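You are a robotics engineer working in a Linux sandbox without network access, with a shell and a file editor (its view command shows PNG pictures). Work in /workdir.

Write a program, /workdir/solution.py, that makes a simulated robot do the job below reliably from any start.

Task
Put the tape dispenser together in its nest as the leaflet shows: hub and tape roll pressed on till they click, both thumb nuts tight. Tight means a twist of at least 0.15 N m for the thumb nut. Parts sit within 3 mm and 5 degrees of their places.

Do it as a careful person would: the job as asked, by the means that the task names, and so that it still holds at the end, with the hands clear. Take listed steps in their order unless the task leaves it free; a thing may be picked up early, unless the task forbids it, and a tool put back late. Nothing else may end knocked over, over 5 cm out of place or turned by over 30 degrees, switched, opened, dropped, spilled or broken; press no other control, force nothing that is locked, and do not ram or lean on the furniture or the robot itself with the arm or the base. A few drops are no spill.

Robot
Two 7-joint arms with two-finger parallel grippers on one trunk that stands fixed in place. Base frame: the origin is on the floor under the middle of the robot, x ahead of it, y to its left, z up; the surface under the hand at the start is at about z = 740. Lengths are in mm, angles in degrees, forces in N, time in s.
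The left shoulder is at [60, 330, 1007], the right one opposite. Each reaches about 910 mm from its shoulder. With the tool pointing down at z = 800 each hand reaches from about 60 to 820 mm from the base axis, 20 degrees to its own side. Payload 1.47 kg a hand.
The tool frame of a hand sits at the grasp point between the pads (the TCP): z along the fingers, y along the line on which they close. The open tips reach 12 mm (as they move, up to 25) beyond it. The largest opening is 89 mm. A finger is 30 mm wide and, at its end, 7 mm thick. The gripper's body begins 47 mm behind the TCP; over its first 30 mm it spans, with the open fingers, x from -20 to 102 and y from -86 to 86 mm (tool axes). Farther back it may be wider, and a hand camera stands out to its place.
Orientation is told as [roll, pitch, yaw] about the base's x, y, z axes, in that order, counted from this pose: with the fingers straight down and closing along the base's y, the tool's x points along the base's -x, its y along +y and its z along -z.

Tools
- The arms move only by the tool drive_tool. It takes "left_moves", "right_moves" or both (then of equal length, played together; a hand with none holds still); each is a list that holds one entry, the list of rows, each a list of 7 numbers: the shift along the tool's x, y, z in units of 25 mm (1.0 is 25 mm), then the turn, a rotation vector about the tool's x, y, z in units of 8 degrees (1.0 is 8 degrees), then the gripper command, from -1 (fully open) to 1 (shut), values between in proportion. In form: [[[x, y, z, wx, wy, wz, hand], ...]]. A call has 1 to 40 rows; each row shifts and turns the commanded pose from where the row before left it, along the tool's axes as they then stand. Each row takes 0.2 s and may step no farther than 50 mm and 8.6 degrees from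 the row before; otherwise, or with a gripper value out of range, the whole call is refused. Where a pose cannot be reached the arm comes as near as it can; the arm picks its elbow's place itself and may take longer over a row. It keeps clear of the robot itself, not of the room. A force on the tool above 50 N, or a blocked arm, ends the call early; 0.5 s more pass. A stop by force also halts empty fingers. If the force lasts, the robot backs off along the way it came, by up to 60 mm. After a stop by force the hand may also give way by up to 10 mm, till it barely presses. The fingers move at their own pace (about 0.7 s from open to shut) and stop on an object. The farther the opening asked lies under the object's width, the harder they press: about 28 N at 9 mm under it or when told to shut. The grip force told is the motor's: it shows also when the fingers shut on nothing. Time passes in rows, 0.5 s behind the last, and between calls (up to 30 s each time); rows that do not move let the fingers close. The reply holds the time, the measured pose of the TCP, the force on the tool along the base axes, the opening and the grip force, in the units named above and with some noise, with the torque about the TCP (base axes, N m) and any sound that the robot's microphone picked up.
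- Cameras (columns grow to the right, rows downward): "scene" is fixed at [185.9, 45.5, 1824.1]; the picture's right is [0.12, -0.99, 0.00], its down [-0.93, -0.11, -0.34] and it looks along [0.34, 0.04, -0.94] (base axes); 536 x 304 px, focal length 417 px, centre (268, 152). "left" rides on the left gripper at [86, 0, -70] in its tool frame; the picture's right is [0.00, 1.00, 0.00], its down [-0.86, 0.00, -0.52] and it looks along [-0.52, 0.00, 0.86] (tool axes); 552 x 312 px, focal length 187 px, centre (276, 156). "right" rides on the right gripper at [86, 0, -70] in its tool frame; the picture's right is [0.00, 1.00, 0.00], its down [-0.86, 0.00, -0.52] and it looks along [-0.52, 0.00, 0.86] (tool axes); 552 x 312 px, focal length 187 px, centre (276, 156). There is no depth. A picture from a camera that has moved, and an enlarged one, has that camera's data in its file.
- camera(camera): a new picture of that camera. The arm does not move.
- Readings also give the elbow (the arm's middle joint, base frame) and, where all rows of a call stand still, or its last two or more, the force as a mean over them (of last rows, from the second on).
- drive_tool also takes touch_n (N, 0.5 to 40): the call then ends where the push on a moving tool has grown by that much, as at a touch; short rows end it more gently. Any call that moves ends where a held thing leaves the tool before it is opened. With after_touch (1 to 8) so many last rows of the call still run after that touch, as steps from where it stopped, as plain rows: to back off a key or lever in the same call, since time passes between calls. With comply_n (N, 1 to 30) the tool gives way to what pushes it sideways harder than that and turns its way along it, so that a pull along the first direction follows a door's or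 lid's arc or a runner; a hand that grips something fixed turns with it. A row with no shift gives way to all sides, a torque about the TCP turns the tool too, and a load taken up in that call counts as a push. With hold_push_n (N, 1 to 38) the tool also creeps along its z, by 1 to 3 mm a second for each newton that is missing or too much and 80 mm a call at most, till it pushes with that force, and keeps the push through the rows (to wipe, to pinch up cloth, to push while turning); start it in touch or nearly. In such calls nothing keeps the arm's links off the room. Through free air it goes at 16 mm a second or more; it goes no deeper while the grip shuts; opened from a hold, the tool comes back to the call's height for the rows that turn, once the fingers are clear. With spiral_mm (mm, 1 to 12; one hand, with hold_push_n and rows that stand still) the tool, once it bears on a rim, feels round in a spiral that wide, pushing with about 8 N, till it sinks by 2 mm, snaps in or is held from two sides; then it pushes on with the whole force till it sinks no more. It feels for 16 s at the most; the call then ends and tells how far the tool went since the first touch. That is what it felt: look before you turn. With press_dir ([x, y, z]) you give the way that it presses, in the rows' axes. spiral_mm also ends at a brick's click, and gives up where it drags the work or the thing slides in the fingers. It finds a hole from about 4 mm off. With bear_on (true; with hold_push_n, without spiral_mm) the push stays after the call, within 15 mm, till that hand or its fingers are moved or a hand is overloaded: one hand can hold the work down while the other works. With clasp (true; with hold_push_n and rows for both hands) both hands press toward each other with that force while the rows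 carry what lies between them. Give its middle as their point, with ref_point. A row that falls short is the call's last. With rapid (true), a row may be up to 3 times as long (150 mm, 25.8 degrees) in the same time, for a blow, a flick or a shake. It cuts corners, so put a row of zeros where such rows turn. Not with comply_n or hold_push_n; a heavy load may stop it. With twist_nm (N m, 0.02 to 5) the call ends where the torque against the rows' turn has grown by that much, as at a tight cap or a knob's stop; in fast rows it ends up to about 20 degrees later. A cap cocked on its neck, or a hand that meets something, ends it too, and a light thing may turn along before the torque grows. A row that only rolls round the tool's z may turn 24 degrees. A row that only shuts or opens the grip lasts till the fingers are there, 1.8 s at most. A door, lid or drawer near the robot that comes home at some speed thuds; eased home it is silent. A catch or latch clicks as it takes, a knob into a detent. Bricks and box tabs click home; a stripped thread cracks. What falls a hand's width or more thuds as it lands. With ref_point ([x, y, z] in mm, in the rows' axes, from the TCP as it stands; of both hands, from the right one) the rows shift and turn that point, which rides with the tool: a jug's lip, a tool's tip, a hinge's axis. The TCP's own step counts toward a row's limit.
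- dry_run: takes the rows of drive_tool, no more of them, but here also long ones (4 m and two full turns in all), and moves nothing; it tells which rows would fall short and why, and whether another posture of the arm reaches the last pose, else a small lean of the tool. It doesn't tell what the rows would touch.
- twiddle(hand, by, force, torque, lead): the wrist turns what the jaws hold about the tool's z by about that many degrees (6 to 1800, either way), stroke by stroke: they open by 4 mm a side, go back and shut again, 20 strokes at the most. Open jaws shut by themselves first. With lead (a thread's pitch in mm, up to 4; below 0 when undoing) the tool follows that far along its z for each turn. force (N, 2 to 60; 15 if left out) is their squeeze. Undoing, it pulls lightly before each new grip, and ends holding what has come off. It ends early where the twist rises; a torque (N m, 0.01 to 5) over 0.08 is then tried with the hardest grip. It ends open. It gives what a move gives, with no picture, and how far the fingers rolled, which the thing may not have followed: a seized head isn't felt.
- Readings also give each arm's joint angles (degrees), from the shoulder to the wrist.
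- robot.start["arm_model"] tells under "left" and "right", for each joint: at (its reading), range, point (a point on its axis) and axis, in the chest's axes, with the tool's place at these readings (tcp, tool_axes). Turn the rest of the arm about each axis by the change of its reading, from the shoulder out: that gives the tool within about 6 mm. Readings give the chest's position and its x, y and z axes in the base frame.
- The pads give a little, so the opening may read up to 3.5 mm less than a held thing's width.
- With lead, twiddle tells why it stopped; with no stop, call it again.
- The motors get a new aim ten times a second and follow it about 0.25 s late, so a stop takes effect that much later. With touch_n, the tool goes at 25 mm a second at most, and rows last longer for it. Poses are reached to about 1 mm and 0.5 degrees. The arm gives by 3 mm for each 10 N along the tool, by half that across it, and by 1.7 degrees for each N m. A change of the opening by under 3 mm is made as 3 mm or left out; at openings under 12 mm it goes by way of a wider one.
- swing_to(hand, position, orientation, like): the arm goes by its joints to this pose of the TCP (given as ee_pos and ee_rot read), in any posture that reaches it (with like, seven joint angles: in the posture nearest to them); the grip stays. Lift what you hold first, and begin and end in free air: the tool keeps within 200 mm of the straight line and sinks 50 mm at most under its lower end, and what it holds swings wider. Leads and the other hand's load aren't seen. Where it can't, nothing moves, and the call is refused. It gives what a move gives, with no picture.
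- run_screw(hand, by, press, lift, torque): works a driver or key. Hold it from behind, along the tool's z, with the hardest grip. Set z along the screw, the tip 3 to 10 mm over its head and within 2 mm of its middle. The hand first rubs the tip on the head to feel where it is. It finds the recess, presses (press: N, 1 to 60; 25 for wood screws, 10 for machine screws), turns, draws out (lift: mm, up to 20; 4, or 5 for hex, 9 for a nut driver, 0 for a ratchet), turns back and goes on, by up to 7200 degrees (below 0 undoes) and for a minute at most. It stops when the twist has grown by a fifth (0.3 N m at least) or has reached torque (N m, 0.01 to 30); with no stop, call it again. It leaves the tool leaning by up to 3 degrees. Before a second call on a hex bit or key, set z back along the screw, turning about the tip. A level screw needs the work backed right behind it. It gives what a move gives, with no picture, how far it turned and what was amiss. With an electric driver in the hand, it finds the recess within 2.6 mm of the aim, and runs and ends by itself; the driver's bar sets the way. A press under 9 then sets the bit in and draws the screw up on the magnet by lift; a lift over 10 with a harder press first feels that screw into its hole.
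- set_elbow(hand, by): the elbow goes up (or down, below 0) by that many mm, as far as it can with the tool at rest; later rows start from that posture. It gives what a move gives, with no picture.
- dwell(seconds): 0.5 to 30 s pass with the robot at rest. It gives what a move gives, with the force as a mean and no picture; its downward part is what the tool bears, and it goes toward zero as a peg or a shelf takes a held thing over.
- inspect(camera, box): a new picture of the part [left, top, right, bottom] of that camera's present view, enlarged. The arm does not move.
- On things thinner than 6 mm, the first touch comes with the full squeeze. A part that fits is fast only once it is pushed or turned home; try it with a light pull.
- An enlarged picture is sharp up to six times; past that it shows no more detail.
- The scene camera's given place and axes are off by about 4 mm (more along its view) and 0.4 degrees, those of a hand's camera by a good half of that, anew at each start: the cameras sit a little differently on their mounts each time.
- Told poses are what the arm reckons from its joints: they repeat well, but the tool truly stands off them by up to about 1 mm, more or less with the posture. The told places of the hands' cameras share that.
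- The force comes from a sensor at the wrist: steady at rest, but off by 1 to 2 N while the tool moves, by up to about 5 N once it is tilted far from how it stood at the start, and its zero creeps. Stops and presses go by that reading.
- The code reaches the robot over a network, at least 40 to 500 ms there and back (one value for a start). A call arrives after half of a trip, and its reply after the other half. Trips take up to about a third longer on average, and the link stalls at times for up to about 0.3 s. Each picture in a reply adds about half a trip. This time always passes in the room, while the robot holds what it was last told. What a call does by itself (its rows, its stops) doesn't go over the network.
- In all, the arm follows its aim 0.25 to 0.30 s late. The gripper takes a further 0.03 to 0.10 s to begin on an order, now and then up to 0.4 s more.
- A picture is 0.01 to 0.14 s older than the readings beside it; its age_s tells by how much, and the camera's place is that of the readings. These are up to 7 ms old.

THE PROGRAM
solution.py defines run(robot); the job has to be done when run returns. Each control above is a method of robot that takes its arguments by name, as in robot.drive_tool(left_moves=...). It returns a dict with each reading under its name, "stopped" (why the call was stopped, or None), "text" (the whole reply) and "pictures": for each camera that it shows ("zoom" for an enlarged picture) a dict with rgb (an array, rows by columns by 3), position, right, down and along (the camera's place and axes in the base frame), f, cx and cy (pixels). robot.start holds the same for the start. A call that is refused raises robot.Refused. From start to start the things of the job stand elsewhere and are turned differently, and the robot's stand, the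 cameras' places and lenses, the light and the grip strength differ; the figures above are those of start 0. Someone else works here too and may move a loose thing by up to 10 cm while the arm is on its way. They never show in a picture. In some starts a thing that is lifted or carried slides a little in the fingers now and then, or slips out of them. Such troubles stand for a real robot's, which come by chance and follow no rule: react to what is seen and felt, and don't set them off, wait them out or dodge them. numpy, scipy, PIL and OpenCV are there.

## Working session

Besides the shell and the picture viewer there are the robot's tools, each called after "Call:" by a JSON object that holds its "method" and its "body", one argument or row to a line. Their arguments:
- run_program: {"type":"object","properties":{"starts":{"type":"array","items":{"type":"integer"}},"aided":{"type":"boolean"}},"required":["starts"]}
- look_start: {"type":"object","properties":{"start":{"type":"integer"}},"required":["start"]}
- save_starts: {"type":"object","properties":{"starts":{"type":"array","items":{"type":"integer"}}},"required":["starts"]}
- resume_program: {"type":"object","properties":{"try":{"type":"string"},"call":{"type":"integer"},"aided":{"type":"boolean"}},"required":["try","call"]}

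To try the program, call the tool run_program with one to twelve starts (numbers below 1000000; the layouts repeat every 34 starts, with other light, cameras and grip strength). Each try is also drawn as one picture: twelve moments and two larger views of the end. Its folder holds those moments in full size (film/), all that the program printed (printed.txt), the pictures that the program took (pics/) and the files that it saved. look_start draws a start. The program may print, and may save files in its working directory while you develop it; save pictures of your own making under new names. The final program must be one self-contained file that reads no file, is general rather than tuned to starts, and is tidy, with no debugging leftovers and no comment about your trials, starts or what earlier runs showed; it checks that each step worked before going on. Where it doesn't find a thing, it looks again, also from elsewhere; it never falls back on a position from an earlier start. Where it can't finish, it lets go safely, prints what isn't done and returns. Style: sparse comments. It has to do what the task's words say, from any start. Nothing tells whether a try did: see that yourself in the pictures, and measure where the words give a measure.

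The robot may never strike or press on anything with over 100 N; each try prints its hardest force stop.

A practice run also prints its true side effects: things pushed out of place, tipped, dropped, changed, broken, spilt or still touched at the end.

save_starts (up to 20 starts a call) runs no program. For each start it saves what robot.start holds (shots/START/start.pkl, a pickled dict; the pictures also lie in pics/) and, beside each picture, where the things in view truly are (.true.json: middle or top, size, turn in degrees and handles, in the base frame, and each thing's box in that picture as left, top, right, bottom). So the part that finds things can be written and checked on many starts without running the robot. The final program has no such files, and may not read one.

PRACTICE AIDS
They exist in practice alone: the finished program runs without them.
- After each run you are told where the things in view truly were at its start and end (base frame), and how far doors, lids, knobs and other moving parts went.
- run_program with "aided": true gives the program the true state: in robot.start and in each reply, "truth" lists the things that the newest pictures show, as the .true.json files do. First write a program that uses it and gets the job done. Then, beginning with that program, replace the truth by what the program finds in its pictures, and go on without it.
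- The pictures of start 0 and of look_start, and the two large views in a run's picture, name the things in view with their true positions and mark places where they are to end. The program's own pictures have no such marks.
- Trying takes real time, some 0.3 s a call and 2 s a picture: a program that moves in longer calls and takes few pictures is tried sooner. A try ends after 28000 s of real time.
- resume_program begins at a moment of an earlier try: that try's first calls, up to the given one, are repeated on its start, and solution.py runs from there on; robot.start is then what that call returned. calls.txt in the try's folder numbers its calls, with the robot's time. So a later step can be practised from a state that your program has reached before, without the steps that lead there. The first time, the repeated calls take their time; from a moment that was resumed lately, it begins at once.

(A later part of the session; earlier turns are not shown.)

```bash
cd /workdir; cat src/e_job.py
```

```text
# ---------------------------------------------------------------- the job

Grip = namedtuple("Grip", "point along width play")
Plan = namedtuple("Plan", "cost arm grip hold opening start goal")


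def cover_grip(angle, radius=53.8, z=41, width=4.7):
    return Grip((*arc(radius, angle, angle, 1, COVER_AXIS)[0], z), angle + 90, width, 5)


# Where the fingertips take each part, the heading of the held faces, their distance and the room to let go.
GRIPS = {FRAME: [Grip((-75.2, 22.5, 33), 51, 5.9, 8)],
         HUB: [Grip((0, 0, 18), 0, 19.5, 8)],
         TAPE: [Grip((0, side * 42, 30), 0, 15, 8) for side in (1, -1)],
         SLEEVE: [Grip((0, 0, 30), 0, 13, 5)],
         ROLLER: [Grip((0, 0, 28), 0, 28, 6)],
         COVER: [cover_grip(angle) for angle in (80, 95, 65, 105, 50)],
         PLATE: [Grip((*RIB_MIDDLE, 5), RIB_HEADING, 12, 8), Grip((*RIB_MIDDLE, 5), RIB_HEADING + 90, 30, 6)],
         NUT: [Grip((0, 0, 2.5), 0, 23, 4)]}
# The grip on a toppled part, and how far past its point a corner of the fingers reaches.
RIGHTING = {SLEEVE: (Grip((0, 0, 28), 0, 13, 5), 4.8), ROLLER: (Grip((0, 0, 28), 0, 28, 6), 12),
            COVER: (cover_grip(30, 54.4, 32, 3.2), 10), NUT: (Grip((0, 0, 2.5), 0, 23, 4), 9.8)}
# Each part with its seat in the frame, in the leaflet's order.
STEPS = [(FRAME, (0, 0, 0)), (HUB, (0, 0, 5.7)), (TAPE, (0, 0, 7.7)), (SLEEVE, (*PIN, 5.7)), (ROLLER, (*STUD_A, 5.7)),
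         (COVER, (*np.negative(COVER_AXIS), 5.7)), (PLATE, (*PLATE_AT, 57)),
         (NUT, (*STUD_A, 60.5)), (NUT, (*STUD_B, 60.5))]
# How far over its seat a part meets its post, and how far over it the fingers let it go.
ENTRY = {FRAME: 5, HUB: 35.5, TAPE: 36, SLEEVE: 49.5, ROLLER: 67.5, COVER: 67.5, PLATE: 16, NUT: 12.5}
RELEASE = {FRAME: 0, HUB: 2, TAPE: 7, SLEEVE: 0, ROLLER: 0, COVER: 10, PLATE: 2, NUT: 7}
CLEAR_Z = TABLE_Z + 12 + STUD_TOP + 15
THREAD = 6  # turns of 1 mm that a thumb nut runs down
TIGHT = 0.18
GOOD_MATCH = 0.5


def plain_holds(grips, both_ways=True):
    """Ways to hold a part from above, as (cost, grip, tool pose in the grips' frame), the cheapest first."""
    found, yaws = [], (0, 180) if both_ways else (0,)
    for (rank, grip), yaw, tilt in product(enumerate(grips), yaws, (0, 10, -10, 20, -20, 28, 36, 44, 52)):
        low = 15 * np.sin(np.radians(tilt))
        T = pointing_down(grip.point, grip.along + yaw, tilt) @ pose((low, 0, -tip_reach(grip.width)))
        found.append((abs(tilt) + 2 * rank * both_ways, grip, raised(T, abs(low) - low ** 2 / 15)))
    return sorted(found, key=lambda hold: hold[0])


def shifting_holds(kind, rest):
    """Holds that move a toppled part as it lies: by its two ends or, if it is round, by its sides."""
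    lying = raised(kind.lying(rest, np.zeros(3), 0), -TABLE_Z)
    found = plain_holds([Grip((0, 0, 1.7), 0, GRIPS[kind][0].width, 6), Grip((0, 0, 1.7), 90, kind.height, 6)])
    if kind is COVER:
        wall, found = apply(lying, [cover_grip(angle).point for angle in (66, 110, 42, 130)]), []
        for slant in (0, 10, -10, 16, -16):  # a hand that leans sideways reaches farther, but one finger bites less
            finger = pose((0, np.sign(slant) * kind.height / 2, tip_reach(kind.height)))
            grips = [Grip((x, 0, 3 + abs(slant) / 5 if slant else max(z - 10, 3)), 0, kind.height, 6)
                     for x, _, z in wall if z > 1.2 * abs(slant)]
            found += [(cost + 6 * abs(slant), grip, T @ finger @ pose(R=turn((slant, 0, 0))) @ inv(finger))
                      for cost, grip, T in plain_holds(grips)]
    return [(cost, grip, inv(lying) @ T) for cost, grip, T in sorted(found, key=lambda hold: hold[0])]


def righting_holds(kind):
    """Slanted holds, with which a hand can have the part both lying and standing."""
    (grip, bite), found = RIGHTING[kind], []
    for yaw, tilt in product((0, 180) if kind.turns else (0,), (-44, -35, -27, 46, 55, 63, 70)):
        ahead = np.sign(tilt) * (bite - 15 * np.cos(np.radians(tilt)))
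        tip = flat_pose(*grip.point, grip.along + yaw) @ pointing_down((ahead, 0, 0), 0, tilt)
        found.append((0, grip, tip @ pose((0, 0, -tip_reach(grip.width)))))
    return found


def upending_holds():
    """Slanted holds that take an upside-down nut with one corner of the fingers, to stand it on its edge."""
    grip = GRIPS[NUT][0]
    return [(0, grip, NUT.flip @ pointing_down((-1, 0, 1.7), 0, tilt) @ pose((15, 0, -tip_reach(grip.width))))
            for tilt in (63, 55)]


def holds(kind, start, goal):
    if upside_down(goal):
        return [(cost, grip, kind.flip @ T) for cost, grip, T in plain_holds(GRIPS[kind], False)]
    if kind is NUT and upside_down(start):
        return upending_holds()
    if toppled(start) and kind in RIGHTING:
        return shifting_holds(kind, kind.rest_at(start)) if toppled(goal) else righting_holds(kind)
    return plain_holds(GRIPS[kind], bool(kind.turns))


def spins(kind, T):
    """The poses in which the part lies just as at T."""
    ends = [T] + [T @ kind.flip] * int(toppled(T) and kind in (SLEEVE, ROLLER))
    return [E @ flat_pose(0, 0, 0, yaw) for E in ends for yaw in range(0, 1 if kind.turns else 360, 15)]


class Thing:
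    def __init__(self, kind, seat=None):
        self.kind, self.seat, self.pose = kind, seat, None
        self.fitted, self.done, self.turned = False, False, 0

    @property
    def middle(self):
        return apply(self.pose, self.kind.middle)

    @property
    def corners(self):
        return apply(self.pose, self.kind.body.corners)


class Job:
    def __init__(self, robot):
        self.setbacks = (Trouble, robot.Refused, ValueError, cv2.error)
        self.arms = [Arm(robot, "left"), Arm(robot, "right")]
        self.parts = [Thing(kind, pose(seat)) for kind, seat in STEPS]
        self.frame, self.cover, self.plate = (thing for thing in self.parts if thing.kind in (FRAME, COVER, PLATE))
        self.nest = Thing(NEST)
        self.things = [self.nest, Thing(REST), *self.parts]
        self.leaflet = np.zeros((0, 3))

    def seat(self, thing):
        in_frame = self.frame.fitted and thing is not self.frame
        return (self.frame.pose if in_frame else self.nest.pose @ FRAME_IN_NEST) @ thing.seat

    def covers(self, *without):
        return [(t.pose, t.kind.body) for t in self.parts if t.fitted and t not in without]

    # ------------------------------------------------------------ getting about

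    def nearest(self, p, bias=40):
        """The arm nearest to p, with a bias for the one at work."""
        return min(self.arms, key=lambda arm: np.linalg.norm(arm.shoulder - p) + bias * same(arm.aim, arm.home))

    @staticmethod
    def aloft(T, gap=OPEN, load=None):
        """T, raised till the hand and the points it carries pass over everything."""
        low = min(lowest(T, gap), np.inf if load is None else apply(T, load)[:, 2].min())
        return raised(T, max(CLEAR_Z - low, 0))

    def travel(self, arm, T):
        """Goes to T over everything on the table, turning the hand well in front of the leaflet."""
        for other in self.arms:
            if other is not arm and T is not arm.home and not np.allclose(other.aim, other.home, atol=5):
                self.travel(other, other.home)
        load = apply(arm.held, arm.load.kind.body.corners) if arm.load else None
        ends = [self.aloft(E, arm.gap, load) for E in (arm.aim, T)]
        limit = self.leaflet[:, 0].min(initial=850) - 90
        inner = []
        if angle_between(T, arm.aim) > 30:
            inner = [pose((min(limit - E[0, 3], 0), 0, 0)) @ E for E in ends]
            erect = [self.aloft(straightened(E), arm.gap, load) for E in inner]
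            inner = [S if tilt_of(E) > 22 and arm.reaches(S) else E for E, S in zip(inner, erect)]
        route = [arm.aim, ends[0], *inner, ends[1], T]
        arm.move(*[B for A, B in zip(route, route[1:-1]) if not (same(A, B) or same(B, T))], T)
        if not arm.load and abs(arm.joints[2]) > 25:
            arm.swing(T)

    # ------------------------------------------------------------ looking

    def scan(self, arm, x, y, height=390):
        """A view down on the table round (x, y), from a place that neither folds nor stretches the arm."""
        for stand in range(int(np.clip(x, 490, 770)), 480, -10):
            T = pointing_down((stand, y, TABLE_Z + height), 0, 15 + heading((height, x - stand)))
            T = T @ pose(-arm.eye[:3, 3])
            if T[0, 3] < 600 or arm.reaches(T):
                break
        self.travel(arm, T)
        return arm.look(apply(T @ arm.eye, [(0, -72, 100), (0, 8, 100)]))

    def spot(self, views):
        """Updates the loose things that show in the views."""
        loose = [thing for thing in self.things if not thing.fitted]
        found = [(quality, kind, T, view.camera[:3, 3]) for kind in KINDS if any(t.kind is kind for t in loose)
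                 for view in views for quality, T in detect(view, kind) if quality > GOOD_MATCH]
        known = [thing for thing in self.things if thing.fitted]
        for quality, kind, T, eye in sorted(found, key=lambda f: -f[0]):
            points = apply(T, kind.patch.corners[::4])
            if any(t.kind.body.hit(apply(inv(t.pose), eye), apply(inv(t.pose), points), 1.3).mean() > 0.6
                   for t in known if t.kind.colour != "wood" or kind.colour == "wood"):
                continue
            middle = apply(T, kind.middle)
            twice = distance_to([t.middle for t in known if t.kind is kind], middle) < kind.radius
            if twice or behind(self.leaflet, eye, middle) or abs(middle[1]) > 640:
                continue
            moves = [(25 if t.pose is None else np.linalg.norm(t.middle - middle), k)
                     for k, t in enumerate(loose) if t.kind is kind]
            if moves and (min(moves)[0] <= 25 or (quality > 0.7 and min(moves)[0] < 130)):
                known.append(loose.pop(min(moves)[1]))
                known[-1].pose = T
                note("spot", kind.name, quality, T)

    def survey(self):
        """Finds the nest, the leaflet and the parts, and how each camera sits."""
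        views = [self.scan(arm, x, y * arm.sign) for arm in self.arms
                 for x, y in ((410, 300), (590, 300), (750, 300), (720 if arm.sign > 0 else 450, 0))]
        self.leaflet = find_leaflet(views)
        for x, y in ((600, 0), (530, -100), (670, -100), (670, 120), (530, 120)):
            views.append(self.scan(self.arms[y <= 0], x, y))
            quality, nest = max((f for view in views for f in detect(view, NEST)), key=lambda f: f[0], default=(0, 0))
            if quality > GOOD_MATCH:
                break
        else:
            raise Trouble("the nest was not found")
        self.nest.pose, self.nest.fitted = nest, True
        for arm in self.arms[::-1]:
            away, close = self.nest.middle - arm.shoulder, []
            x, y, _ = self.nest.middle - unit(away * (1, 1, 0)) * max(np.hypot(*away[:2]) - 650, 0)
            for roll, height in ((90, 250), (90, 150), (0, 150), (-90, 150), (-90, 250)):
                self.travel(arm, pointing_down((x, y, TABLE_Z + height), heading(away) + roll))
                close.append(arm.look(self.nest.corners))
            self.nest.pose = calibrate(arm.mount, self.nest.pose, close)
            note("calibrated", arm.side, arm.mount, self.nest.pose, np.mean([agreement(NEST.marks, self.nest.pose, view) for view in close]))
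            if np.mean([agreement(NEST.marks, self.nest.pose, view) for view in close]) < GOOD_MATCH:
                arm.mount[:] = 0
                raise Trouble(f"the {arm.side} camera does not make out the nest")
        self.spot(views)
        note("survey", self.leaflet.min(0, initial=9999), self.leaflet.max(0, initial=0), views=views, items=[(t.pose, t.kind) for t in self.things if t.pose is not None])

    def views_of(self, p, radius, covers=()):
        """Up to three views, from places well apart, down on what lies round the point p."""
        arm, options, eyes, views = self.nearest(p), [], [], []
        for x, y, roll, tilt in product(range(-200, 121, 40), range(-120, 121, 40), (0, 60, -60), (15, 30, 45)):
            eye = np.array([p[0] + x, p[1] + y, TABLE_Z + 250])
            T = pointing_down(eye, heading(eye - arm.shoulder) + roll, tilt) @ pose(-arm.eye[:3, 3])
            u, v, w = apply(inv(T @ arm.eye), p)
            if abs(u) < w and -0.55 * w < v < 0.1 * w:
                options.append((np.hypot(x, y) + abs(roll) + 2 * tilt, eye, T))
        for _, eye, T in sorted(options, key=lambda option: option[0]):
            if len(eyes) < 3 and distance_to(eyes, eye) > 75 and self.rate(arm, T, OPEN, self.leaflet, 10):
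                self.travel(arm, T)
                eyes.append(eye)
                views.append(arm.look(p + grid((radius, radius), (radius, radius))[:, :3], covers))
        return views

    def examine(self, kind, T):
        """Looks closely whether a part lies at about T. Gives the quality and its pose."""
        views = self.views_of(apply(T, kind.middle), kind.radius + 5)
        if len(views) < 2:
            return 0, T
        quality, T = fit_freely(kind, T, views)
        note("examine", kind.name, quality, T, views=views, items=[(T, kind)])
        return quality, T

    def search(self, thing, near):
        """Looks for a part from one place after another, starting nearest to where it was."""
        kind, seat, thing.pose = thing.kind, self.seat(thing), None
        others = [(t.pose, t.kind.body) for t in self.parts if t.pose is not None and t.kind.colour == kind.colour]
        others += [(self.nest.pose, Shape((12, 17, *RIM)))] * (kind.colour == "grey")
        places = [(x, y) for x in (380, 510, 640, 770, 890) for y in range(-450, 451, 100)]
        views, tried, best = [], [], (0, None)
        guesses = [(1, raised(seat, 6))] if distance_to(near, seat[:3, 3]) < 60 else []
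        for x, y in sorted(places, key=lambda p: np.hypot(*(p - near[:2]))):
            views.append(self.scan(self.arms[int(y + 110 * np.sign(near[1]) < 0)], x, y, 350))
            self.spot(views[-1:])
            note("search", kind.name, x, y, views=views[-1:], items=[(t.pose, t.kind) for t in self.things if t.pose is not None])
            guesses += detect_fallen(views, kind, others, self.leaflet)
            guesses += [] if thing.pose is None else [(0.9, thing.pose)]
            thing.pose, enough = None, max(0.75 - 0.01 * len(views), 0.55)
            for quality, T in sorted(guesses, key=lambda guess: -guess[0]):
                fresh = distance_to(tried, apply(T, kind.middle)) > 4
                if fresh and best[0] < enough and quality > max(0.7 - 0.05 * len(views), 0.35):
                    tried.append(apply(T, kind.middle))
                    best = max(best, self.examine(kind, T), key=lambda found: found[0])
            quality, T = best
            if quality >= enough:
                off, slack = (inv(seat) @ T)[:3, 3], 20 if kind in (HUB, TAPE, NUT) else 2
                thing.fitted = np.hypot(*off[:2]) < 2 and off[2] < slack and lean(T) < 2 and not kind.turns
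< truncated lines 267-503 >
...        raise Trouble(f"no hand can take the {thing.kind.name}")
            self.persist(lambda t: self.bring(t, True), min(near, key=lambda t: distance_to(t.corners, thing.middle)))
            return False
        note("plan", thing.kind.name, "relay" if relay else "", plan.cost, plan.arm.side, plan.grip.along, tilt_of(plan.hold), plan.opening, plan.goal)
        if not self.sight(thing, plan):
            return False
        self.pick(thing, plan)
        if relay:
            self.set_down(plan.arm, plan.goal)
            if np.allclose(plan.goal[2, :3], ON_END[2]):
                self.search(thing, thing.middle)
        else:
            self.insert(thing, plan)
            self.rise(thing)
        return True

    # ------------------------------------------------------------ driving home

    def stances(self, thing, tip, gap, step=15):
        """For each arm and heading, the cost and the pose of an upright hand with its fingertips at `tip`."""
        points = self.obstacles(thing, tip)
        for arm in self.arms:
            ahead = heading(tip - arm.shoulder)
            poses = [pointing_down(tip + tip_reach(gap) * UP, ahead + roll) for roll in range(-135, 136, step)]
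            yield arm, [(self.rate(arm, T, gap, points, 2, 40), T) for T in poses]

    def press_home(self, thing):
        kind = thing.kind
        gap = 0 if kind is HUB else OPEN
        top = apply(thing.pose, UP * kind.height)
        options = [(cost + np.linalg.norm(T - arm.aim) / 100, arm, T)
                   for arm, rated in self.stances(thing, top, gap) for cost, T in rated if cost]
        if not options:
            raise Lost(f"no hand can press the {kind.name}")
        _, arm, T = min(options, key=lambda option: option[0])

        def clicked():
            return any(sound in a.heard for a in self.arms for sound in ("snap", "click"))

        self.travel(arm, self.aloft(T))
        arm.jaws(gap)
        arm.settle(raised(T, 24))
        if arm.feel(-32 * UP, 4, 3):
            raise Trouble(f"the {kind.name} is not where it was put")
        note("top", arm.tool[2, 3] - T[2, 3])
        arm.press(clicked)
        note("pressed", clicked(), arm.tool[2, 3] - T[2, 3])
        self.let_go(arm)
        if not clicked():
            raise Trouble(f"the {kind.name} has not clicked")

    def seated(self):
        """Measures where the assembled dispenser is. Tells whether it sits in the nest."""
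        views = self.views_of(self.nest.middle, 135)
        nest, _ = fit(NEST.marks, self.nest.pose, views, (1, 1, 1, 0, 0, 0.2))
        T, _ = fit(ASSEMBLED_MARKS[1:], raised(self.seat(self.frame), 2), views, (9, 9, 3, 0, 0, 0), 3,
                   tries=grid((60, 1.5), (60, 1.5)))
        T = max((T @ flat_pose(0, 0, 0, yaw) for yaw in range(-100, 100)),
                key=lambda F: sum(agreement(ASSEMBLED_MARKS[:1], F, view) for view in views))
        T, match = fit(ASSEMBLED_MARKS, T, views, (2, 2, 2, 1, 1, 2))
        off = np.abs(apply(inv(nest @ FRAME_IN_NEST) @ T, FRAME.body.corners) - FRAME.body.corners).max()
        note("seated", inv(self.nest.pose) @ nest, inv(nest @ FRAME_IN_NEST) @ T, off, match, views=views, shapes=[(T, s.source) for s, _ in ASSEMBLED_MARKS])
        if match.mean() < GOOD_MATCH - 0.1:
            raise Trouble("the dispenser was not found")
        for thing in self.parts:
            if thing.fitted:
                thing.pose = (self.seat(self.frame) if off < 2.8 else T) @ thing.seat
        return off < 2.8

    def reseat(self, plate):
        """Tells whether the dispenser sits in the nest. If it rides on the rim, it is set back by the plate's rib."""
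        if self.seated():
            return True
        plan = self.plan(plate, plate.pose, [self.seat(self.frame) @ plate.seat])
        if not plan:
            raise Trouble("no hand can put the dispenser back into its nest")
        arm = plan.arm
        note("plan", "dispenser", plan.cost, plan.arm.side, plan.grip.along, tilt_of(plan.hold), plan.opening, plan.goal)
        self.travel(arm, self.aloft(plan.start @ plan.hold))
        self.pick(plate, plan)
        arm.load, home = None, plan.goal @ inv(arm.held)
        arm.settle(raised(home, 7))
        arm.feel(-9 * UP, 8, 2.5)
        note("down", inv(home) @ arm.tool, arm.force)
        if arm.tool[2, 3] > home[2, 3] + 2:
            arm.spiral()
            note("spiral", inv(home) @ arm.tool, arm.force)
        self.let_go(arm, plan.grip.play)
        return False

    def tighten(self, nut):
        """Runs the nut down in strokes that keep the fingers clear of the plate's rib, till it is tight."""
        if nut.turned:
            self.persist(self.reseat, self.plate)
            self.rise(nut)
        grip = GRIPS[NUT][0]
        gap = grip.width + grip.play
        arcs = [(arm, [T for _, T in run]) for arm, rated in self.stances(nut, apply(nut.pose, 4 * UP), gap, 3)
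                for free, run in groupby(rated, lambda r: bool(r[0])) if free]
        arm, arc_poses = max(arcs, key=lambda a: min(len(a[1]), 49) - abs(a[0].roll(a[1][len(a[1]) // 2])) / 100
                             - np.linalg.norm(a[1][0] - a[0].aim) / 200)
        middle, stroke = arc_poses[len(arc_poses) // 2], min(3 * (len(arc_poses) - 1), 144)
        self.travel(arm, self.aloft(middle))
        first = middle @ flat_pose(0, 0, 0, -stroke / 2)

        def thread_left():
            return max(THREAD - nut.turned / 360, 0)

        def twist(angle, step, torque, push=0):
            """One stroke. Tells whether it met that torque."""
            nonlocal first
            unloaded = arm.force
            if push:
                arm.bear(push)
                note("bear", arm.tool[:3, 3] - first[:3, 3], arm.force - unloaded)
            arm.jaws(0)
            free = arm.play([arm.aim @ flat_pose(0, 0, a / 360, a) for a in steps(0, angle, step)], twist_nm=torque)
            angle = turn_vector(first[:3, :3].T @ arm.tool[:3, :3])[2]
            nut.turned += angle
            note("stroke", nut.turned, angle, free, arm.force - unloaded, arm.gap, arm.heard)
            if abs(arm.gap - grip.width) > 3 or not (free or "torque" in arm.stopped):
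                raise Trouble("the thumb nut has jumped")
            if free and not push:
                first = pose(0.1 * np.clip(arm.force - unloaded, -3, 3) * (1, 1, 0)) @ first
            arm.jaws(gap)
            arm.play([raised(first, thread_left()) @ flat_pose(0, 0, 0, a) for a in steps(angle, 0, 22)])
            arm.aim = raised(arm.aim, 0.5 * (arm.tool - arm.aim)[2, 3])
            return not free

        def unjam():
            """The last nut draws the plate askew and jams on it, unless a fingertip holds the plate level."""
            nonlocal first
            usual, stalls = first, []
            first = min((pointing_down(usual[:3, 3], heading(nut.pose[:, 0]) + yaw) for yaw in (82, -98)),
                        key=lambda T: abs(arm.roll(T)))
            arm.move(first)
            while len(stalls) < 20 and stalls[-3:] != [True] * 3:
                stalls.append(twist(24, 2, 0.3, 9))
            first = usual
            arm.move(first)

        arm.asked_gap = gap + 2
        arm.settle(raised(first, 20))
        if not arm.feel((thread_left() - 20) * UP):
            raise Trouble("the fingers met something at the thumb nut")
        limit, tight = max(nut.turned + 180, (THREAD + 0.5) * 360), False
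        while nut.turned < limit and not tight:
            if twist(stroke, 23 if thread_left() > 1 else 6, 0.12) and twist(30, 2, TIGHT):
                if nut is self.parts[-1]:
                    unjam()
                for _ in range(3):
                    twist(14, 2, 0.35)
                tight = twist(30, 2, TIGHT)
        note("first", arm.side, first, keep=(nut, arm, first))
        self.let_go(arm)
        if not (tight and self.seated() and (self.rise(nut) < 2 or thread_left() < 0.5)):
            raise Trouble("the thumb nut does not get tight")

    def cover_angle(self, cover, arm):
        """How far the cover, which swings freely on its stud, stands out from its place."""
        above = apply(self.seat(cover), (0, 0, 150))
        self.travel(arm, pointing_down(above, heading(above - arm.shoulder)) @ pose((-50, 0, 0)))
        self.sight_seat(cover, arm)
        seat = self.seat(cover)
        view = arm.look(apply(seat, COVER.body.corners), self.covers(self.frame, cover))
        T, _ = fit([(face(50, COVER_WALL), PLAIN)], seat, [view], (0.3, 0.3, 0.3, 0, 0, 4), 1,
                   seat @ pose((*COVER_EYE, 0)), grid(0, 0, 0, 0, 0, (8, 0.4)))
        note("cover", inv(seat) @ T, _, views=[view], shapes=[(T, face(50, COVER_WALL).source)])
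        return heading((inv(seat) @ T)[:, 0])

    def nudge(self, cover, arm, angle, goal, gap=50):
        """Swings the cover from one angle to another with one pad: inward by its back, or outward by its free end,
        low enough not to tip the dispenser."""
        at, z, middle, yaw = 25, 8, (64.2 - 0.9 * angle, gap / 2), 0
        if angle > 0:
            at, z, middle, yaw = 45, 44, (56 - gap / 2, 0), 90
        eye = pose((*COVER_EYE, 0))
        hand = inv(eye) @ flat_pose(*COVER_AXIS, z + tip_reach(gap), at) @ pointing_down((*middle, 0), yaw)
        touch, end = (self.seat(cover) @ eye @ flat_pose(0, 0, 0, a) @ hand for a in (angle, goal))
        run_up, spin = touch[:3, :3] @ (3.2, 6.5, 0), flat_pose(0, 0, 0, 180 * (abs(arm.roll(end)) > 90))
        arm.asked_gap = gap
        self.travel(arm, self.aloft(pose(run_up) @ touch @ spin, gap))
        arm.settle(pose(run_up + (55 - z) * UP) @ touch @ spin)
        arm.feel((z - 55) * UP, 6)
        note("nudge down", inv(touch @ spin) @ arm.tool, arm.force)
        if arm.tool[2, 3] < touch[2, 3] + 3.5:
            way = [arm.aim, touch @ pose((0, 4, 0)) @ spin, touch @ spin, end @ spin]
            arm.play([T for A, B in zip(way, way[1:]) for T in arm.line(A, B, 1.2)], touch_n=10)
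            note("nudge", inv(end @ spin) @ arm.tool, arm.force)
            arm.withdraw(run_up)
        self.let_go(arm)

    def align_cover(self, cover):
        arm, goals = self.nearest(apply(cover.pose, cover_grip(45).point), 0), [0, 0]
        angle = self.cover_angle(cover, arm)
        for _ in range(6):
            if abs(angle) < 1.2:
                break
            inward = int(angle > 0)
            self.nudge(cover, arm, angle, goals[inward])
            angle = self.cover_angle(cover, arm)
            goals[inward] -= np.clip(angle, -1.5, 1.5)
        if abs(angle) >= 1.2:
            raise Trouble("the palm cover stands askew")

    # ------------------------------------------------------------ the whole

    def recover(self):
        """Frees the hands after a setback; a part that is still held goes back to where it lay."""
        for arm in self.arms:
            if not (arm.load and arm.gap < 1):
                arm.balked.append(arm.tool)
            if arm.load and arm.gap > 1:
                arm.withdraw(10 * UP)
                self.set_down(arm, arm.load.pose)
            elif arm.load:
                arm.load.pose = arm.tool @ arm.held
            self.let_go(arm)

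    def persist(self, step, thing):
        """Repeats a step on a part till it is through, finding the part anew after each setback."""
        near, setback, history = self.nest.middle, None, []
        for _ in range(16):
            try:
                if setback:
                    self.recover()
                if thing.pose is not None:
                    near = thing.middle
                if not thing.fitted and (setback or thing.pose is None):
                    setback = None
                    self.search(thing, near)
                    near = thing.middle
                if step(thing):
                    return
            except self.setbacks as trouble:
                note("TROUBLE", trouble, "" if isinstance(trouble, Trouble) else _tb.format_exc())
                setback = trouble
                history.append(str(trouble))
                if history.count(history[-1]) > 3:
                    break
        raise Lost(setback or f"the {thing.kind.name} could not be taken")

    def clear_away(self, thing):
        """Takes a part out of the room that the dispenser needs."""
        room = Shape((0, 90, grown(FRAME_OUTLINE, 16)))
        points = apply(inv(self.seat(self.frame)) @ thing.pose, thing.kind.body.points)
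        thing.fitted = False
        if not room.hit(1e4 * UP, points, 1).any():
            return True
        self.bring(thing, aside=True)
        return False

    def install(self, thing):
        if not thing.fitted:
            self.bring(thing)
        if thing.fitted:
            finish = {HUB: self.press_home, TAPE: self.press_home, COVER: self.align_cover, NUT: self.tighten}
            if thing.kind in finish:
                finish[thing.kind](thing)
            for arm in self.arms:
                arm.heard = ""
            thing.done = True
        return thing.done

    def touch_up(self, plate):
        """Tightening can shake the cover out of place, and putting that right can shift the dispenser."""
        self.align_cover(self.cover)
        self.cover.done = self.frame.done = self.reseat(plate)
        return self.frame.done

    def begin(self):
        for arm in self.arms:
            y = arm.sign * np.clip(arm.sign * arm.tool[1, 3], 300, 450)
            arm.move(pose((400, y, TABLE_Z + 320), arm.tool[:3, :3]))
        for arm in self.arms:
            arm.swing(arm.home)
        self.survey()

    def do(self):
        try:
            self.begin()
        except self.setbacks:
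            note("TROUBLE", _tb.format_exc())
            self.begin()
        for thing in self.parts[1:]:
            if thing.pose is not None or thing.kind is not NUT:  # a nut can lie hidden under the plate
                self.persist(self.clear_away, thing)
        for thing in self.parts:
            self.persist(self.install, thing)
        self.cover.done = self.frame.done = False
        self.persist(self.touch_up, self.plate)

    def park(self):
        """Puts down what is still held and takes the hands away."""
        for arm in sorted(self.arms, key=lambda a: not a.load):
            try:
                if arm.load:
                    self.recover()
                self.let_go(arm)
                self.travel(arm, arm.home)
            except self.setbacks as trouble:
                print(f"The {arm.side} arm is not parked: {trouble}.")


def run(robot):
    job = Job(robot)
    try:
        job.do()
    except (Lost, *job.setbacks) as trouble:
        note("Lost:", trouble)
        print(f"Stopped: {trouble}.")
    job.park()
    left = [thing.kind.name for thing in job.parts if not thing.done]
    print(f"Not done: {', '.join(left)}." if left else "The dispenser is assembled.")
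```

```bash
cd /workdir; cat src/b_parts.py src/d_arm.py src/z_dev.py
```

```text
# ---------------------------------------------------------------- the dispenser

TABLE_Z = 740.0
STUD_A, STUD_B, PIN, STOP_PIN = (-78, -33), (-43, 41), (-54, -45), (-26, 55)
STUD_TOP = 73
FRAME_OUTLINE = np.vstack([[(15.9, 43.2), (-26.25, 58.6), (-48.2, 49.9), (-77.4, 25.2), (-98.2, -5.5), (-88.5, -37.0),
                            (-84.75, -42.6), (-55.1, -52.1), (8.1, -45.2)], arc(46.1, -66, 58, 11)])
FRAME_WALL = [(-95.5, -8.2), (-85.3, 4.5), (-75.5, 22.75), (-56.3, 38.7),
              (-59.0, 41.0), (-77.3, 24.7), (-87.2, 7.1), (-98.4, -6.0)]
PLATE_OUTLINE = np.array([(-31.7, -9.8), (-19.9, -19.7), (-20.8, -40.9), (-16.0, -45.7), (-8.2, -45.7),
                          (3.8, -35.8), (9.7, -20.0), (10.8, -3.5), (16.0, 17.6), (31.9, 33.5),
                          (30.9, 43.3), (24.3, 47.2), (16.4, 44.3), (-10.9, 21.0), (-21.1, 2.8)])
PLATE_HOLES = ((-12.0, -36.7), (23.0, 37.3))
COVER_AXIS, COVER_EYE = (0, -38), (-43, 3)
FRAME_IN_NEST = flat_pose(25.07, -4.91, 12)


def tube(z0, z1, outer, inner, at=(0, 0)):
    return z0, z1, circle(outer, at), circle(inner, at)


def face(z, *loops):
    return Shape((z - 0.1, z, *loops))


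LIGHT, DARK, PLAIN = 1, -1, 0
UPRIGHT, ON_SIDE, ON_BACK, ON_HEAD = np.eye(3), turn((0, 90, 0)), turn((-90, 0, 0)), turn((0, 180, 0))
ARCHED, ON_END = (turn((90, 0, 0)) @ turn((0, 0, angle)) for angle in (7.7, 100))


class Kind:
    """A kind of thing. `body` is its bulk and `patch` what shows in its colour. `marks` are the outlines that
    fix its pose, each with what lies inside it: a colour, or LIGHT, DARK or PLAIN for a bare edge. It looks the
    same every `turns` degrees (0 if round), and `falls` are the ways it lies after a fall."""

    def __init__(self, name, colour, body, marks=None, patch=None, turns=0, falls=()):
        self.name, self.colour, self.body, self.turns = name, colour, body, turns
        self.rests = [UPRIGHT, *falls]
        self.patch = patch or body
        self.marks = marks or [(self.patch, colour)]
        low, high = body.corners.min(0), body.corners.max(0)
        self.middle, self.height = (low + high) / 2, high[2]
        self.radius = np.linalg.norm(body.corners - self.middle, axis=1).max()
        self.flip = pose(self.height * UP, turn((0, 180, 0)))

    def lying(self, rest, at, yaw):
        """Its pose on the table, turned by `rest` and then by `yaw`, with its middle over `at`."""
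        R = turn(yaw * UP) @ rest
        return pose((*(at - R @ self.middle)[:2], TABLE_Z - (self.body.corners @ R[2]).min()), R)

    def sunk(self, T):
        """How far it would reach below the table's top at pose T."""
        return TABLE_Z - apply(T, self.body.corners)[:, 2].min()

    def rest_at(self, T):
        return max(self.rests, key=lambda rest: rest[2] @ T[2, :3]) if toppled(T) else UPRIGHT

    def marks_at(self, T):
        return self.marks[:1] if toppled(T) else self.marks


BOARD = box(-99.9, 99.9, -79.9, 79.9)
RIM = [grown(FRAME_OUTLINE, by) + FRAME_IN_NEST[:2, 3] for by in (11.1, 0.7)]
NEST = Kind("nest", "wood", Shape((0, 12, BOARD), (12, 17, *RIM)), turns=360,
            marks=[(face(12, BOARD), "wood")], patch=face(12, BOARD, RIM[0]) + face(12, RIM[1]))
REST = Kind("plate rest", "wood", turns=180,
            body=Shape((0, 4, box(-30, 30, -45, 45)), (4, 14, box(-30, 30, -26, -18)), (4, 14, box(-30, 30, 18, 26))))

FRAME_PLASTIC = Shape((5, 57, FRAME_WALL), (5, 41, circle(5, n=12)), (5, 20, circle(2.5, STOP_PIN, 8)))
FRAME_STEEL = Shape((5, 55, circle(2.5, PIN, 12)),
                    *[(5, z, circle(r, at, 12)) for at in (STUD_A, STUD_B) for z, r in ((57, 4), (STUD_TOP, 3))])
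FRAME = Kind("frame", "orange", Shape((0, 5, FRAME_OUTLINE)) + FRAME_PLASTIC + FRAME_STEEL, turns=360,
             patch=Shape((0, 5, FRAME_OUTLINE)) + FRAME_PLASTIC)
NESTED_FRAME_MARKS = [(face(5, FRAME_OUTLINE) + FRAME_PLASTIC, LIGHT)]

HUB_STEPS = ((0, 2, 42.1), (2, 32, 37.3), (32, 35, 36.5), (35, 38, 35.7))
HUB = Kind("hub", "orange", Shape(*[tube(*step, 34) for step in HUB_STEPS], (0, 38, circle(10))),
           marks=[(Shape(*[(z0, z1, circle(r)) for z0, z1, r in HUB_STEPS]), "orange"), (face(38, circle(33.95)), DARK),
                  (face(37.8, circle(9.85)), LIGHT), (face(36.9, circle(5.15)), DARK)])
TAPE = Kind("tape roll", "yellow", Shape(tube(0, 48, 49.4, 38)), patch=face(48, circle(49.2), circle(40.7)),
            marks=[(face(48, circle(49.2)), PLAIN), (face(48, circle(40.7)), PLAIN)],
            falls=[turn((0, 15, 0)), turn((0, 32, 0))])
SLEEVE = Kind("guide sleeve", "grey", Shape((0, 50, circle(6.5))), patch=face(50, circle(7)), falls=[ON_SIDE],
              marks=[(Shape((0.5, 49.5, circle(6.45))), PLAIN), (face(50, circle(6.15)), LIGHT),
                     (face(50, circle(3.93)), DARK)])
ROLLER = Kind("rubber roller", "grey", Shape((0, 50, circle(14))), falls=[ON_SIDE],
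              marks=[(Shape((0.4, 49.7, circle(13.95))), PLAIN), (face(48.8, circle(4.32)), DARK)])
COVER_WALL = np.vstack([arc(56, 23.5, 130.7, 20, COVER_AXIS), arc(53.2, 130.7, 23.5, 20, COVER_AXIS)])
COVER = Kind("palm cover", "blue", Shape((0, 50, COVER_WALL), (0, 50, circle(7.35, COVER_EYE))), turns=360,
             falls=[ON_BACK, ARCHED])
RIB_MIDDLE, RIB_HEADING = (-3.0, 0.5), 64.7
RIB = apply(flat_pose(*RIB_MIDDLE, 0, RIB_HEADING), np.c_[box(-15, 15, -6, 6), np.zeros(4)])[:, :2]
PLATE = Kind("side plate", "blue", Shape((0, 4, PLATE_OUTLINE), (4, 13, RIB)), turns=360,
             marks=[(Shape((0.4, 3.8, PLATE_OUTLINE), (3.8, 12, RIB)), "blue"),
                    (Shape(*[(3.7, 3.8, circle(3.6, hole)) for hole in PLATE_HOLES]), PLAIN)])
NUT = Kind("thumb nut", "grey", Shape((0, 12, circle(11.5))), falls=[ON_SIDE],
           marks=[(Shape((2.2, 11.4, circle(11.4))), PLAIN), (face(12, circle(3.2)), DARK)])
NUT_COLLAR = [(face(12, circle(8)), PLAIN)]  # shows only on a nut that lies upside down
PLATE_AT = np.subtract(STUD_A, PLATE_HOLES[0])
ASSEMBLED_MARKS = [(Shape((57.4, 60.8, PLATE_OUTLINE + PLATE_AT), (60.8, 69, RIB + PLATE_AT)), "blue"),
                   (face(55.7, circle(49.2)), PLAIN), (face(55.7, circle(40.7)), PLAIN)]
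LEAFLET_WIDTH = 420
LEAFLET = np.array([(0.48 * z - 2, y, z) for z in steps(0, 270, 8)
                    for y in steps(-LEAFLET_WIDTH / 2 - 5, LEAFLET_WIDTH / 2 + 5, 8)])
KINDS = (NEST, REST, FRAME, HUB, TAPE, SLEEVE, ROLLER, COVER, PLATE, NUT)


# ---------------------------------------------------------------- arms

OPEN = 89.0
FINGERS_DOWN = np.diag([-1.0, 1.0, -1.0])


class Trouble(Exception):
    """A step did not go as it should, and may be tried again."""


class Lost(Exception):
    """The job can't go on."""


def tip_reach(gap):
    """How far the fingertips stand beyond the TCP; they swing on 55 mm links."""
    return np.sqrt(55 ** 2 - (35.5 - (OPEN - gap) / 2) ** 2) - 30


def hand_boxes(gap):
    """The hand as boxes (x0, x1, y0, y1, z0, z1) in the tool frame, the fingers first."""
    tip, y = tip_reach(gap), gap / 2
    finger = [(-15, 15, y, y + 7.5, tip - 20, tip), (-15, 15, y, y + 12, tip - 45, tip - 20),
              (-19, 19, y, y + 32, -70, tip - 45)]
    mirrored = [(x0, x1, -y1, -y0, z0, z1) for x0, x1, y0, y1, z0, z1 in finger]
    knuckle = 53 + 0.4 * gap
    return np.array(finger + mirrored + [(-25, 25, -52, 52, -80, -47), (-12, 12, -knuckle, knuckle, -72, tip - 54),
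                                         (30, 104, -17, 17, -125, -65), (-53, 45, -56, 56, -300, -77)], float)


def clearance(T, gap, points):
    """The least distance from the hand at pose T to any of the points."""
    P = apply(inv(T), points)
    boxes = hand_boxes(gap)
    outside = np.maximum(np.maximum(boxes[:, None, ::2] - P, P - boxes[:, None, 1::2]), 0)
    return np.sqrt((outside ** 2).sum(2).min(initial=1e6)) if lowest(T, gap) > TABLE_Z + 0.5 else 0.0


def lowest(T, gap):
    """The height of the hand's lowest point."""
    boxes = hand_boxes(gap)
    return T[2, 3] + np.minimum(boxes[:, ::2] * T[2, :3], boxes[:, 1::2] * T[2, :3]).sum(1).min()


def pointing_down(p, yaw, tilt=0.0):
    """A tool pose with the camera toward `yaw`; `tilt` swings the fingers toward the camera's side."""
    return pose(p, turn((0, 0, yaw + 180)) @ FINGERS_DOWN @ turn((0, tilt, 0)))


def tilt_of(T):
    return 180 - lean(T)


def straightened(T):
    """The nearest tool pose with the fingers straight down."""
    return pose(T[:3, 3], turn(unit(np.cross(UP, T[:3, 2])) * tilt_of(T)) @ T[:3, :3])


class Arm:
    def __init__(self, robot, side):
        self.robot, self.side, self.sign = robot, side, 1 if side == "left" else -1
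        self.model = {key: np.array(robot.start["arm_model"][side][key], float)
                      for key in ("at", "point", "axis", "tcp", "tool_axes")}
        self.chest = pose(robot.start["chest position"], np.array(robot.start["chest axes"], float).T)
        self.shoulder = apply(self.chest, self.model["point"][0])
        self.heard, self.load, self.held, self.balked = "", None, None, []
        self.read(robot.start)
        self.aim, self.asked_gap = self.tool, OPEN
        picture = robot.start["pictures"][side]
        self.eye = inv(self.tool) @ camera_pose(picture)
        self.f, self.picture_size = picture["f"], np.array(picture["rgb"].shape[1::-1])
        self.white, self.mount = white_point(picture), np.zeros(6)
        self.home = pointing_down((380, 450 * self.sign, TABLE_Z + 300), 0)

    def read(self, reply):
        def own(name):
            return np.array(reply[f"{self.side}_{name}"], float)
        R = Rotation.from_euler("xyz", own("ee_rot"), degrees=True).as_matrix() @ FINGERS_DOWN
        self.tool, self.gap, self.joints = pose(own("ee_pos"), R), float(own("finger_gap")), own("joint angles")
        self.force, self.stopped = own("contact_force"), reply.get("stopped")
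        self.heard += str(reply.get("heard") or "")

    def outward(self, T):
        away = T[:3, 3] - self.shoulder
        return unit(away - T[:3, 2] * (away @ T[:3, 2]))

    def roll(self, T):
        """The last joint's angle at pose T, counter-clockwise from above."""
        return heading(self.outward(T) @ T[:3, :3])

    def reaches(self, T):
        """Whether the arm takes pose T with its elbow and wrist well bent, clear of the other arm."""
        wrist = T[:3, 3] - 247 * T[:3, 2] - 76 * self.outward(T) - self.shoulder
        span, out = np.linalg.norm(wrist), np.hypot(*wrist[:2])
        if span > 640 or out < 150 or abs(self.roll(T)) > 150 or T[1, 3] * self.sign < -200:
            return False
        slope = np.arctan2(wrist[2], out) - np.arccos((351 ** 2 + span ** 2 - 298 ** 2) / (702 * span)) - 0.22
        pointing = np.arctan2(T[2, 2], T[:2, 2] @ wrist[:2] / out)
        return np.degrees(slope - pointing) > 8

    def posture(self, T):
        """Joint angles for pose T with the elbow straight up."""
        def miss(x):
            tool = pose(self.model["tcp"], self.model["tool_axes"].T)
            changes = np.insert(x, 2, 0) - self.model["at"]
            for point, axis, change in reversed(list(zip(self.model["point"], self.model["axis"], changes))):
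                tool = pose(point, turn(axis * change)) @ pose(-point) @ tool
            off = inv(T) @ self.chest @ tool
            return np.r_[off[:3, 3], 5 * turn_vector(off[:3, :3])]
        way = self.model["axis"][0][2]
        guess = [way * heading(T[:3, 3] - self.shoulder), 20, 100, 0, 60, -way * self.roll(T)]
        return np.insert(least_squares(miss, guess).x, 2, 0)

    def swing(self, T):
        angles = Rotation.from_matrix(T[:3, :3] @ FINGERS_DOWN).as_euler("xyz", degrees=True)
        self.read(self.robot.swing_to(hand=self.side, position=T[:3, 3].tolist(), orientation=angles.tolist(),
                                      like=self.posture(T).tolist()))
        self.aim = self.tool if self.stopped else T

    def play(self, poses, **options):
        """Drives through the poses, one a row. Tells whether they all ran."""
        for first in range(0, len(poses), 40):
            rows = []
            for T in poses[first:first + 40]:
                step, self.aim = inv(self.aim) @ T, T
                rows.append(np.r_[step[:3, 3] / 25, turn_vector(step[:3, :3]) / 8, 1 - 2 * self.asked_gap / OPEN])
            self.read(self.robot.drive_tool(**{f"{self.side}_moves": [np.array(rows).tolist()]}, **options))
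            if self.stopped:
                self.aim = self.tool
                return False
        return True

    def line(self, A, B, stride=48.0):
        """Poses from A to B that start and end gently and turn the way the wrist can."""
        yaw = self.roll(B) - self.roll(A) + heading(B[:3, 3] - self.shoulder) - heading(A[:3, 3] - self.shoulder)
        yaw += turn_vector(turn(-yaw * UP) @ B[:3, :3] @ A[:3, :3].T)[2]
        rest, shift = turn_vector(turn(-yaw * UP) @ B[:3, :3] @ A[:3, :3].T), B[:3, 3] - A[:3, 3]
        length = max(np.linalg.norm(shift) / stride, np.linalg.norm(yaw * UP + rest) / 8.4)
        paces = [0.25]
        while sum(paces) < length:
            paces.insert(len(paces) // 2, 0.55 if len(paces) < 3 else 1.0)
        return [pose(A[:3, 3] + t * shift, turn(t * yaw * UP) @ turn(t * rest) @ A[:3, :3])
                for t in np.cumsum(paces) / sum(paces)]

    def move(self, *goals, stride=48.0, **options):
        poses = [T for A, B in zip((self.aim,) + goals, goals) for T in self.line(A, B, stride)]
        if not self.play(poses + poses[-1:], **options):
            raise Trouble(f"the {self.side} arm was stopped: {self.stopped}")
        if np.linalg.norm(self.tool[:3, 3] - self.aim[:3, 3]) > 8:
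            self.aim = self.tool
            raise Trouble(f"the {self.side} arm fell short")

    def lower(self, T):
        """Goes down among the things, slowly enough to stop at a touch."""
        self.move(T, touch_n=10)

    def settle(self, T):
        """Comes down to T in steps, each of which takes out what the one before missed by."""
        offset = np.zeros(3)
        for go, rise in ((self.lower, 9), (self.move, 6), (self.move, 3), (self.move, 0)):
            go(pose(offset + rise * UP) @ T)
            miss = (T[:3, 3] - self.tool[:3, 3]) * (1, 1, 0)
            offset += 0.7 * miss
        note("settled", miss, offset)

    def feel(self, shift, force=4.0, stride=4.0):
        """Shifts the tool till it touches something. Tells whether it got all the way."""
        return self.play(self.line(self.aim, pose(shift) @ self.aim, stride), touch_n=force)

    def spiral(self):
        """Presses down lightly and feels round till the load sinks in."""
        self.play([self.aim] * 10, hold_push_n=8, spiral_mm=4, press_dir=(-self.tool[2, :3]).tolist())
        self.aim = self.tool

    def withdraw(self, shift):
        """Backs out of a contact; the command may have run ahead of the tool there."""
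        goal = pose(shift) @ self.tool
        for _ in range(3):
            self.play(self.line(self.aim, goal, 12) + [goal] * 2)
            if np.linalg.norm(self.tool[:3, 3] - goal[:3, 3]) < 1.5:
                break
            self.aim = self.tool

    def steer(self, more, give, **push):
        """Pushes down by `more` newtons, at `give` mm for each, steering against the way the arm bends."""
        outward = self.outward(self.tool)
        shift = 0.2 * self.force * (1, 1, 0) - more * (0.27 * outward + give * UP)
        T = pose(self.aim[:3, 3] + shift, turn(0.06 * more * np.cross(UP, outward)) @ self.aim[:3, :3])
        return self.play(self.line(self.aim, T, 1.2) + [T] * 2, **push)

    def bear(self, force):
        """Brings the fingertips down on what lies close under them, with a light force."""
        force += self.force[2]
        if not self.feel(-8 * UP, 3, 1.5):
            for _ in range(2):
                self.steer(force - self.force[2], 0.55)

    def press(self, done):
        """Presses down ever harder till `done`."""
        start = self.aim
        for force in (8, 14, 20, 25, 30, 34, 38, 40, 42):
            push = {"hold_push_n": force, "bear_on": True} if force <= 38 else {}
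            if not self.steer(force - self.force[2], 0 if push else 0.7, **push) or done():
                break
        self.play(self.line(self.aim, raised(start, 0.85 * max(self.force[2], 0)), 6))
        self.aim = start

    def jaws(self, gap):
        self.asked_gap = float(np.clip(gap, 0, OPEN))
        self.play([self.aim])

    def look(self, at=None, covers=()):
        """A view from the hand's camera, enlarged on the points `at` if given."""
        if at is None:
            reply, name = self.robot.camera(camera=self.side), self.side
        else:
            Q, size = apply(inv(self.tool @ self.eye @ small_move(self.mount)), at), self.picture_size
            pixels = np.clip(Q[:, :2] / np.maximum(Q[:, 2:], 1) * self.f + size / 2, 0, size)
            half = size / 2 * np.clip(((np.ptp(pixels, axis=0) + 20) / size).max(), 1 / 6, 1)
            middle = np.clip((pixels.min(0) + pixels.max(0)) / 2, half, size - half)
            window = np.round(np.r_[middle - half, middle + half]).astype(int).tolist()
            reply, name = self.robot.inspect(camera=self.side, box=window), "zoom"
        picture = reply["pictures"][name]
        self.tool = camera_pose(picture) @ inv(self.eye)
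        fingers = Shape(*[(z0, z1 + 1, box(x0 - 1, x1 + 1, y0 - 0.5, y1 + 2))
                          for x0, x1, y0, y1, z0, z1 in hand_boxes(self.gap)[:7]])
        return View(picture, self.white, self.mount, [(self.tool, fingers), *covers])


import warnings; warnings.simplefilter("ignore")
import pickle as _pk, traceback as _tb, time as _time
_LOG, _NOTES, _TRUTH = [], [], {}
def _fmt(x):
    if isinstance(x, np.ndarray) and x.shape == (4, 4):
        return '<%.1f %.1f %.1f|%.1f %.1f %.1f>' % (*x[:3, 3], *Rotation.from_matrix(x[:3, :3]).as_euler('xyz', degrees=True))
    if isinstance(x, (np.ndarray, list, tuple)): return '[' + ' '.join(_fmt(y) for y in x) + ']'
    if isinstance(x, (float, np.floating)): return '%.2f' % x
    return str(x)
_init = View.__init__
def _init2(self, picture, white, *a, **k):
    _init(self, picture, white, *a, **k); self.picture = {**picture, 'white': white}
View.__init__ = _init2
def note(*a, views=None, items=(), **k):
    _LOG.append('# ' + ' '.join(_fmt(x) for x in a) + (' @%d' % len(_NOTES) if views else ''))
    if views:
        _NOTES.append(dict(tag=a[0], views=[(v.picture, v.mount.copy(), [(T, s.source) for T, s in v.covers]) for v in views],
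                           items=[(T, kind.name) for T, kind in items], **k))
class _Spy:
    def __init__(s, r): s.r, s.start, s.Refused, s.n = r, r.start, r.Refused, 0
    def __getattr__(s, name):
        def call(**k):
            s.n += 1
            if s.n > 2500: raise RuntimeError("too many calls")
            a = ' '.join('%s=%s' % (q, len(v[0]) if q.endswith('moves') else _fmt(v)) for q, v in k.items())
            try: r = getattr(s.r, name)(**k)
            except s.Refused as e:
                _LOG.append('%d %s %s REFUSED %s' % (s.n, name, a, e)); raise
            h = k.get('hand') or k.get('camera') or ('left' if 'left_moves' in k else 'right')
            keys = set(r)
            extra = [l for l in r['text'].splitlines() if not l.startswith(('left joints allow', 'right joints allow', 'left_', 'right_', 't:', 'chest', 'truth', 'stops so far'))]
            extra = ['TOUCH' if 'changed by as much as was asked' in l else l for l in extra]
            _LOG.append('%d %s %s -> t=%s %s | %s' % (s.n, name, a, r.get('t'), ' '.join(str(r.get(h + '_' + q)).replace(' ', '') for q in ('ee_pos', 'ee_rot', 'contact_force', 'wrist_torque', 'finger_gap', 'joint angles')) if name not in ('inspect', 'camera') else '', ' / '.join(extra) if name not in ('inspect', 'camera') else ''))
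            for t in r.get('truth') or []:
                key = (t['name'], tuple(t['centre']), t['tilt'], t['yaw'])
                if key not in _TRUTH:
                    _TRUTH[key] = 1; _LOG.append('  truth %s %s tilt %s yaw %s' % key)
            return r
        return call
_run = run
def run(robot):
    t0 = _time.process_time()
    try: _run(_Spy(robot))
    except Exception:
        _LOG.append(_tb.format_exc()); print(_LOG[-1][-500:])
    _LOG.append('# cpu %.0f' % (_time.process_time() - t0))
    open('log.txt', 'w').write('\n'.join(_LOG) + '\n'); _pk.dump(_NOTES, open('notes.pkl', 'wb'))
```

```bash
cd /workdir; mkdir -p /tmp/src_deep; cp src/* /tmp/src_deep/; mkdir -p /tmp/fb; cat /tmp/src_112/[a-y]_*.py | grep -vE '^\s+note\(' > solution.py; wc -l solution.py; ls runs | awk -F_ '$1>=70' | tr '\n' ' '; echo; ls runs/123*; grep -l twiddle runs/*/calls.txt | tr '\n' ' '
```

```text
1599 solution.py
070_start180 071_start180 072_start180 073_start180 074_start180 075_start180 076_start180 077_start180 078_start180 079_start180 080_start180 081_start180 082_start180 083_start180 084_start180 085_start180 086_start180 087_start180 088_start180 089_start180 090_start180 091_start180 092_start180 093_start180 094_start180 095_start180 096_start180 097_start180 098_start180 099_start180 100_start179 101_start180 102_start180 103_start180 104_start180 105_start180 106_start180 107_start180 108_start180 109_start180 110_start180 111_start180 112_start185 112_start186 112_start187 112_start188 113_start180 114_start180 115_start189 115_start190 115_start191 115_start192 115_start193 115_start194 115_start195 115_start196 115_start197 115_start198 115_start199 115_start200 116_start201 116_start202 116_start203 116_start204 116_start205 116_start206 117_start204 118_start204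 119_start204 120_start204 121_start204 122_start204 123_start204 
calls.txt
film
film.png
log.txt
notes.pkl
pics
printed.txt
solution.py
runs/010_start38/calls.txt runs/068_start180/calls.txt 
```

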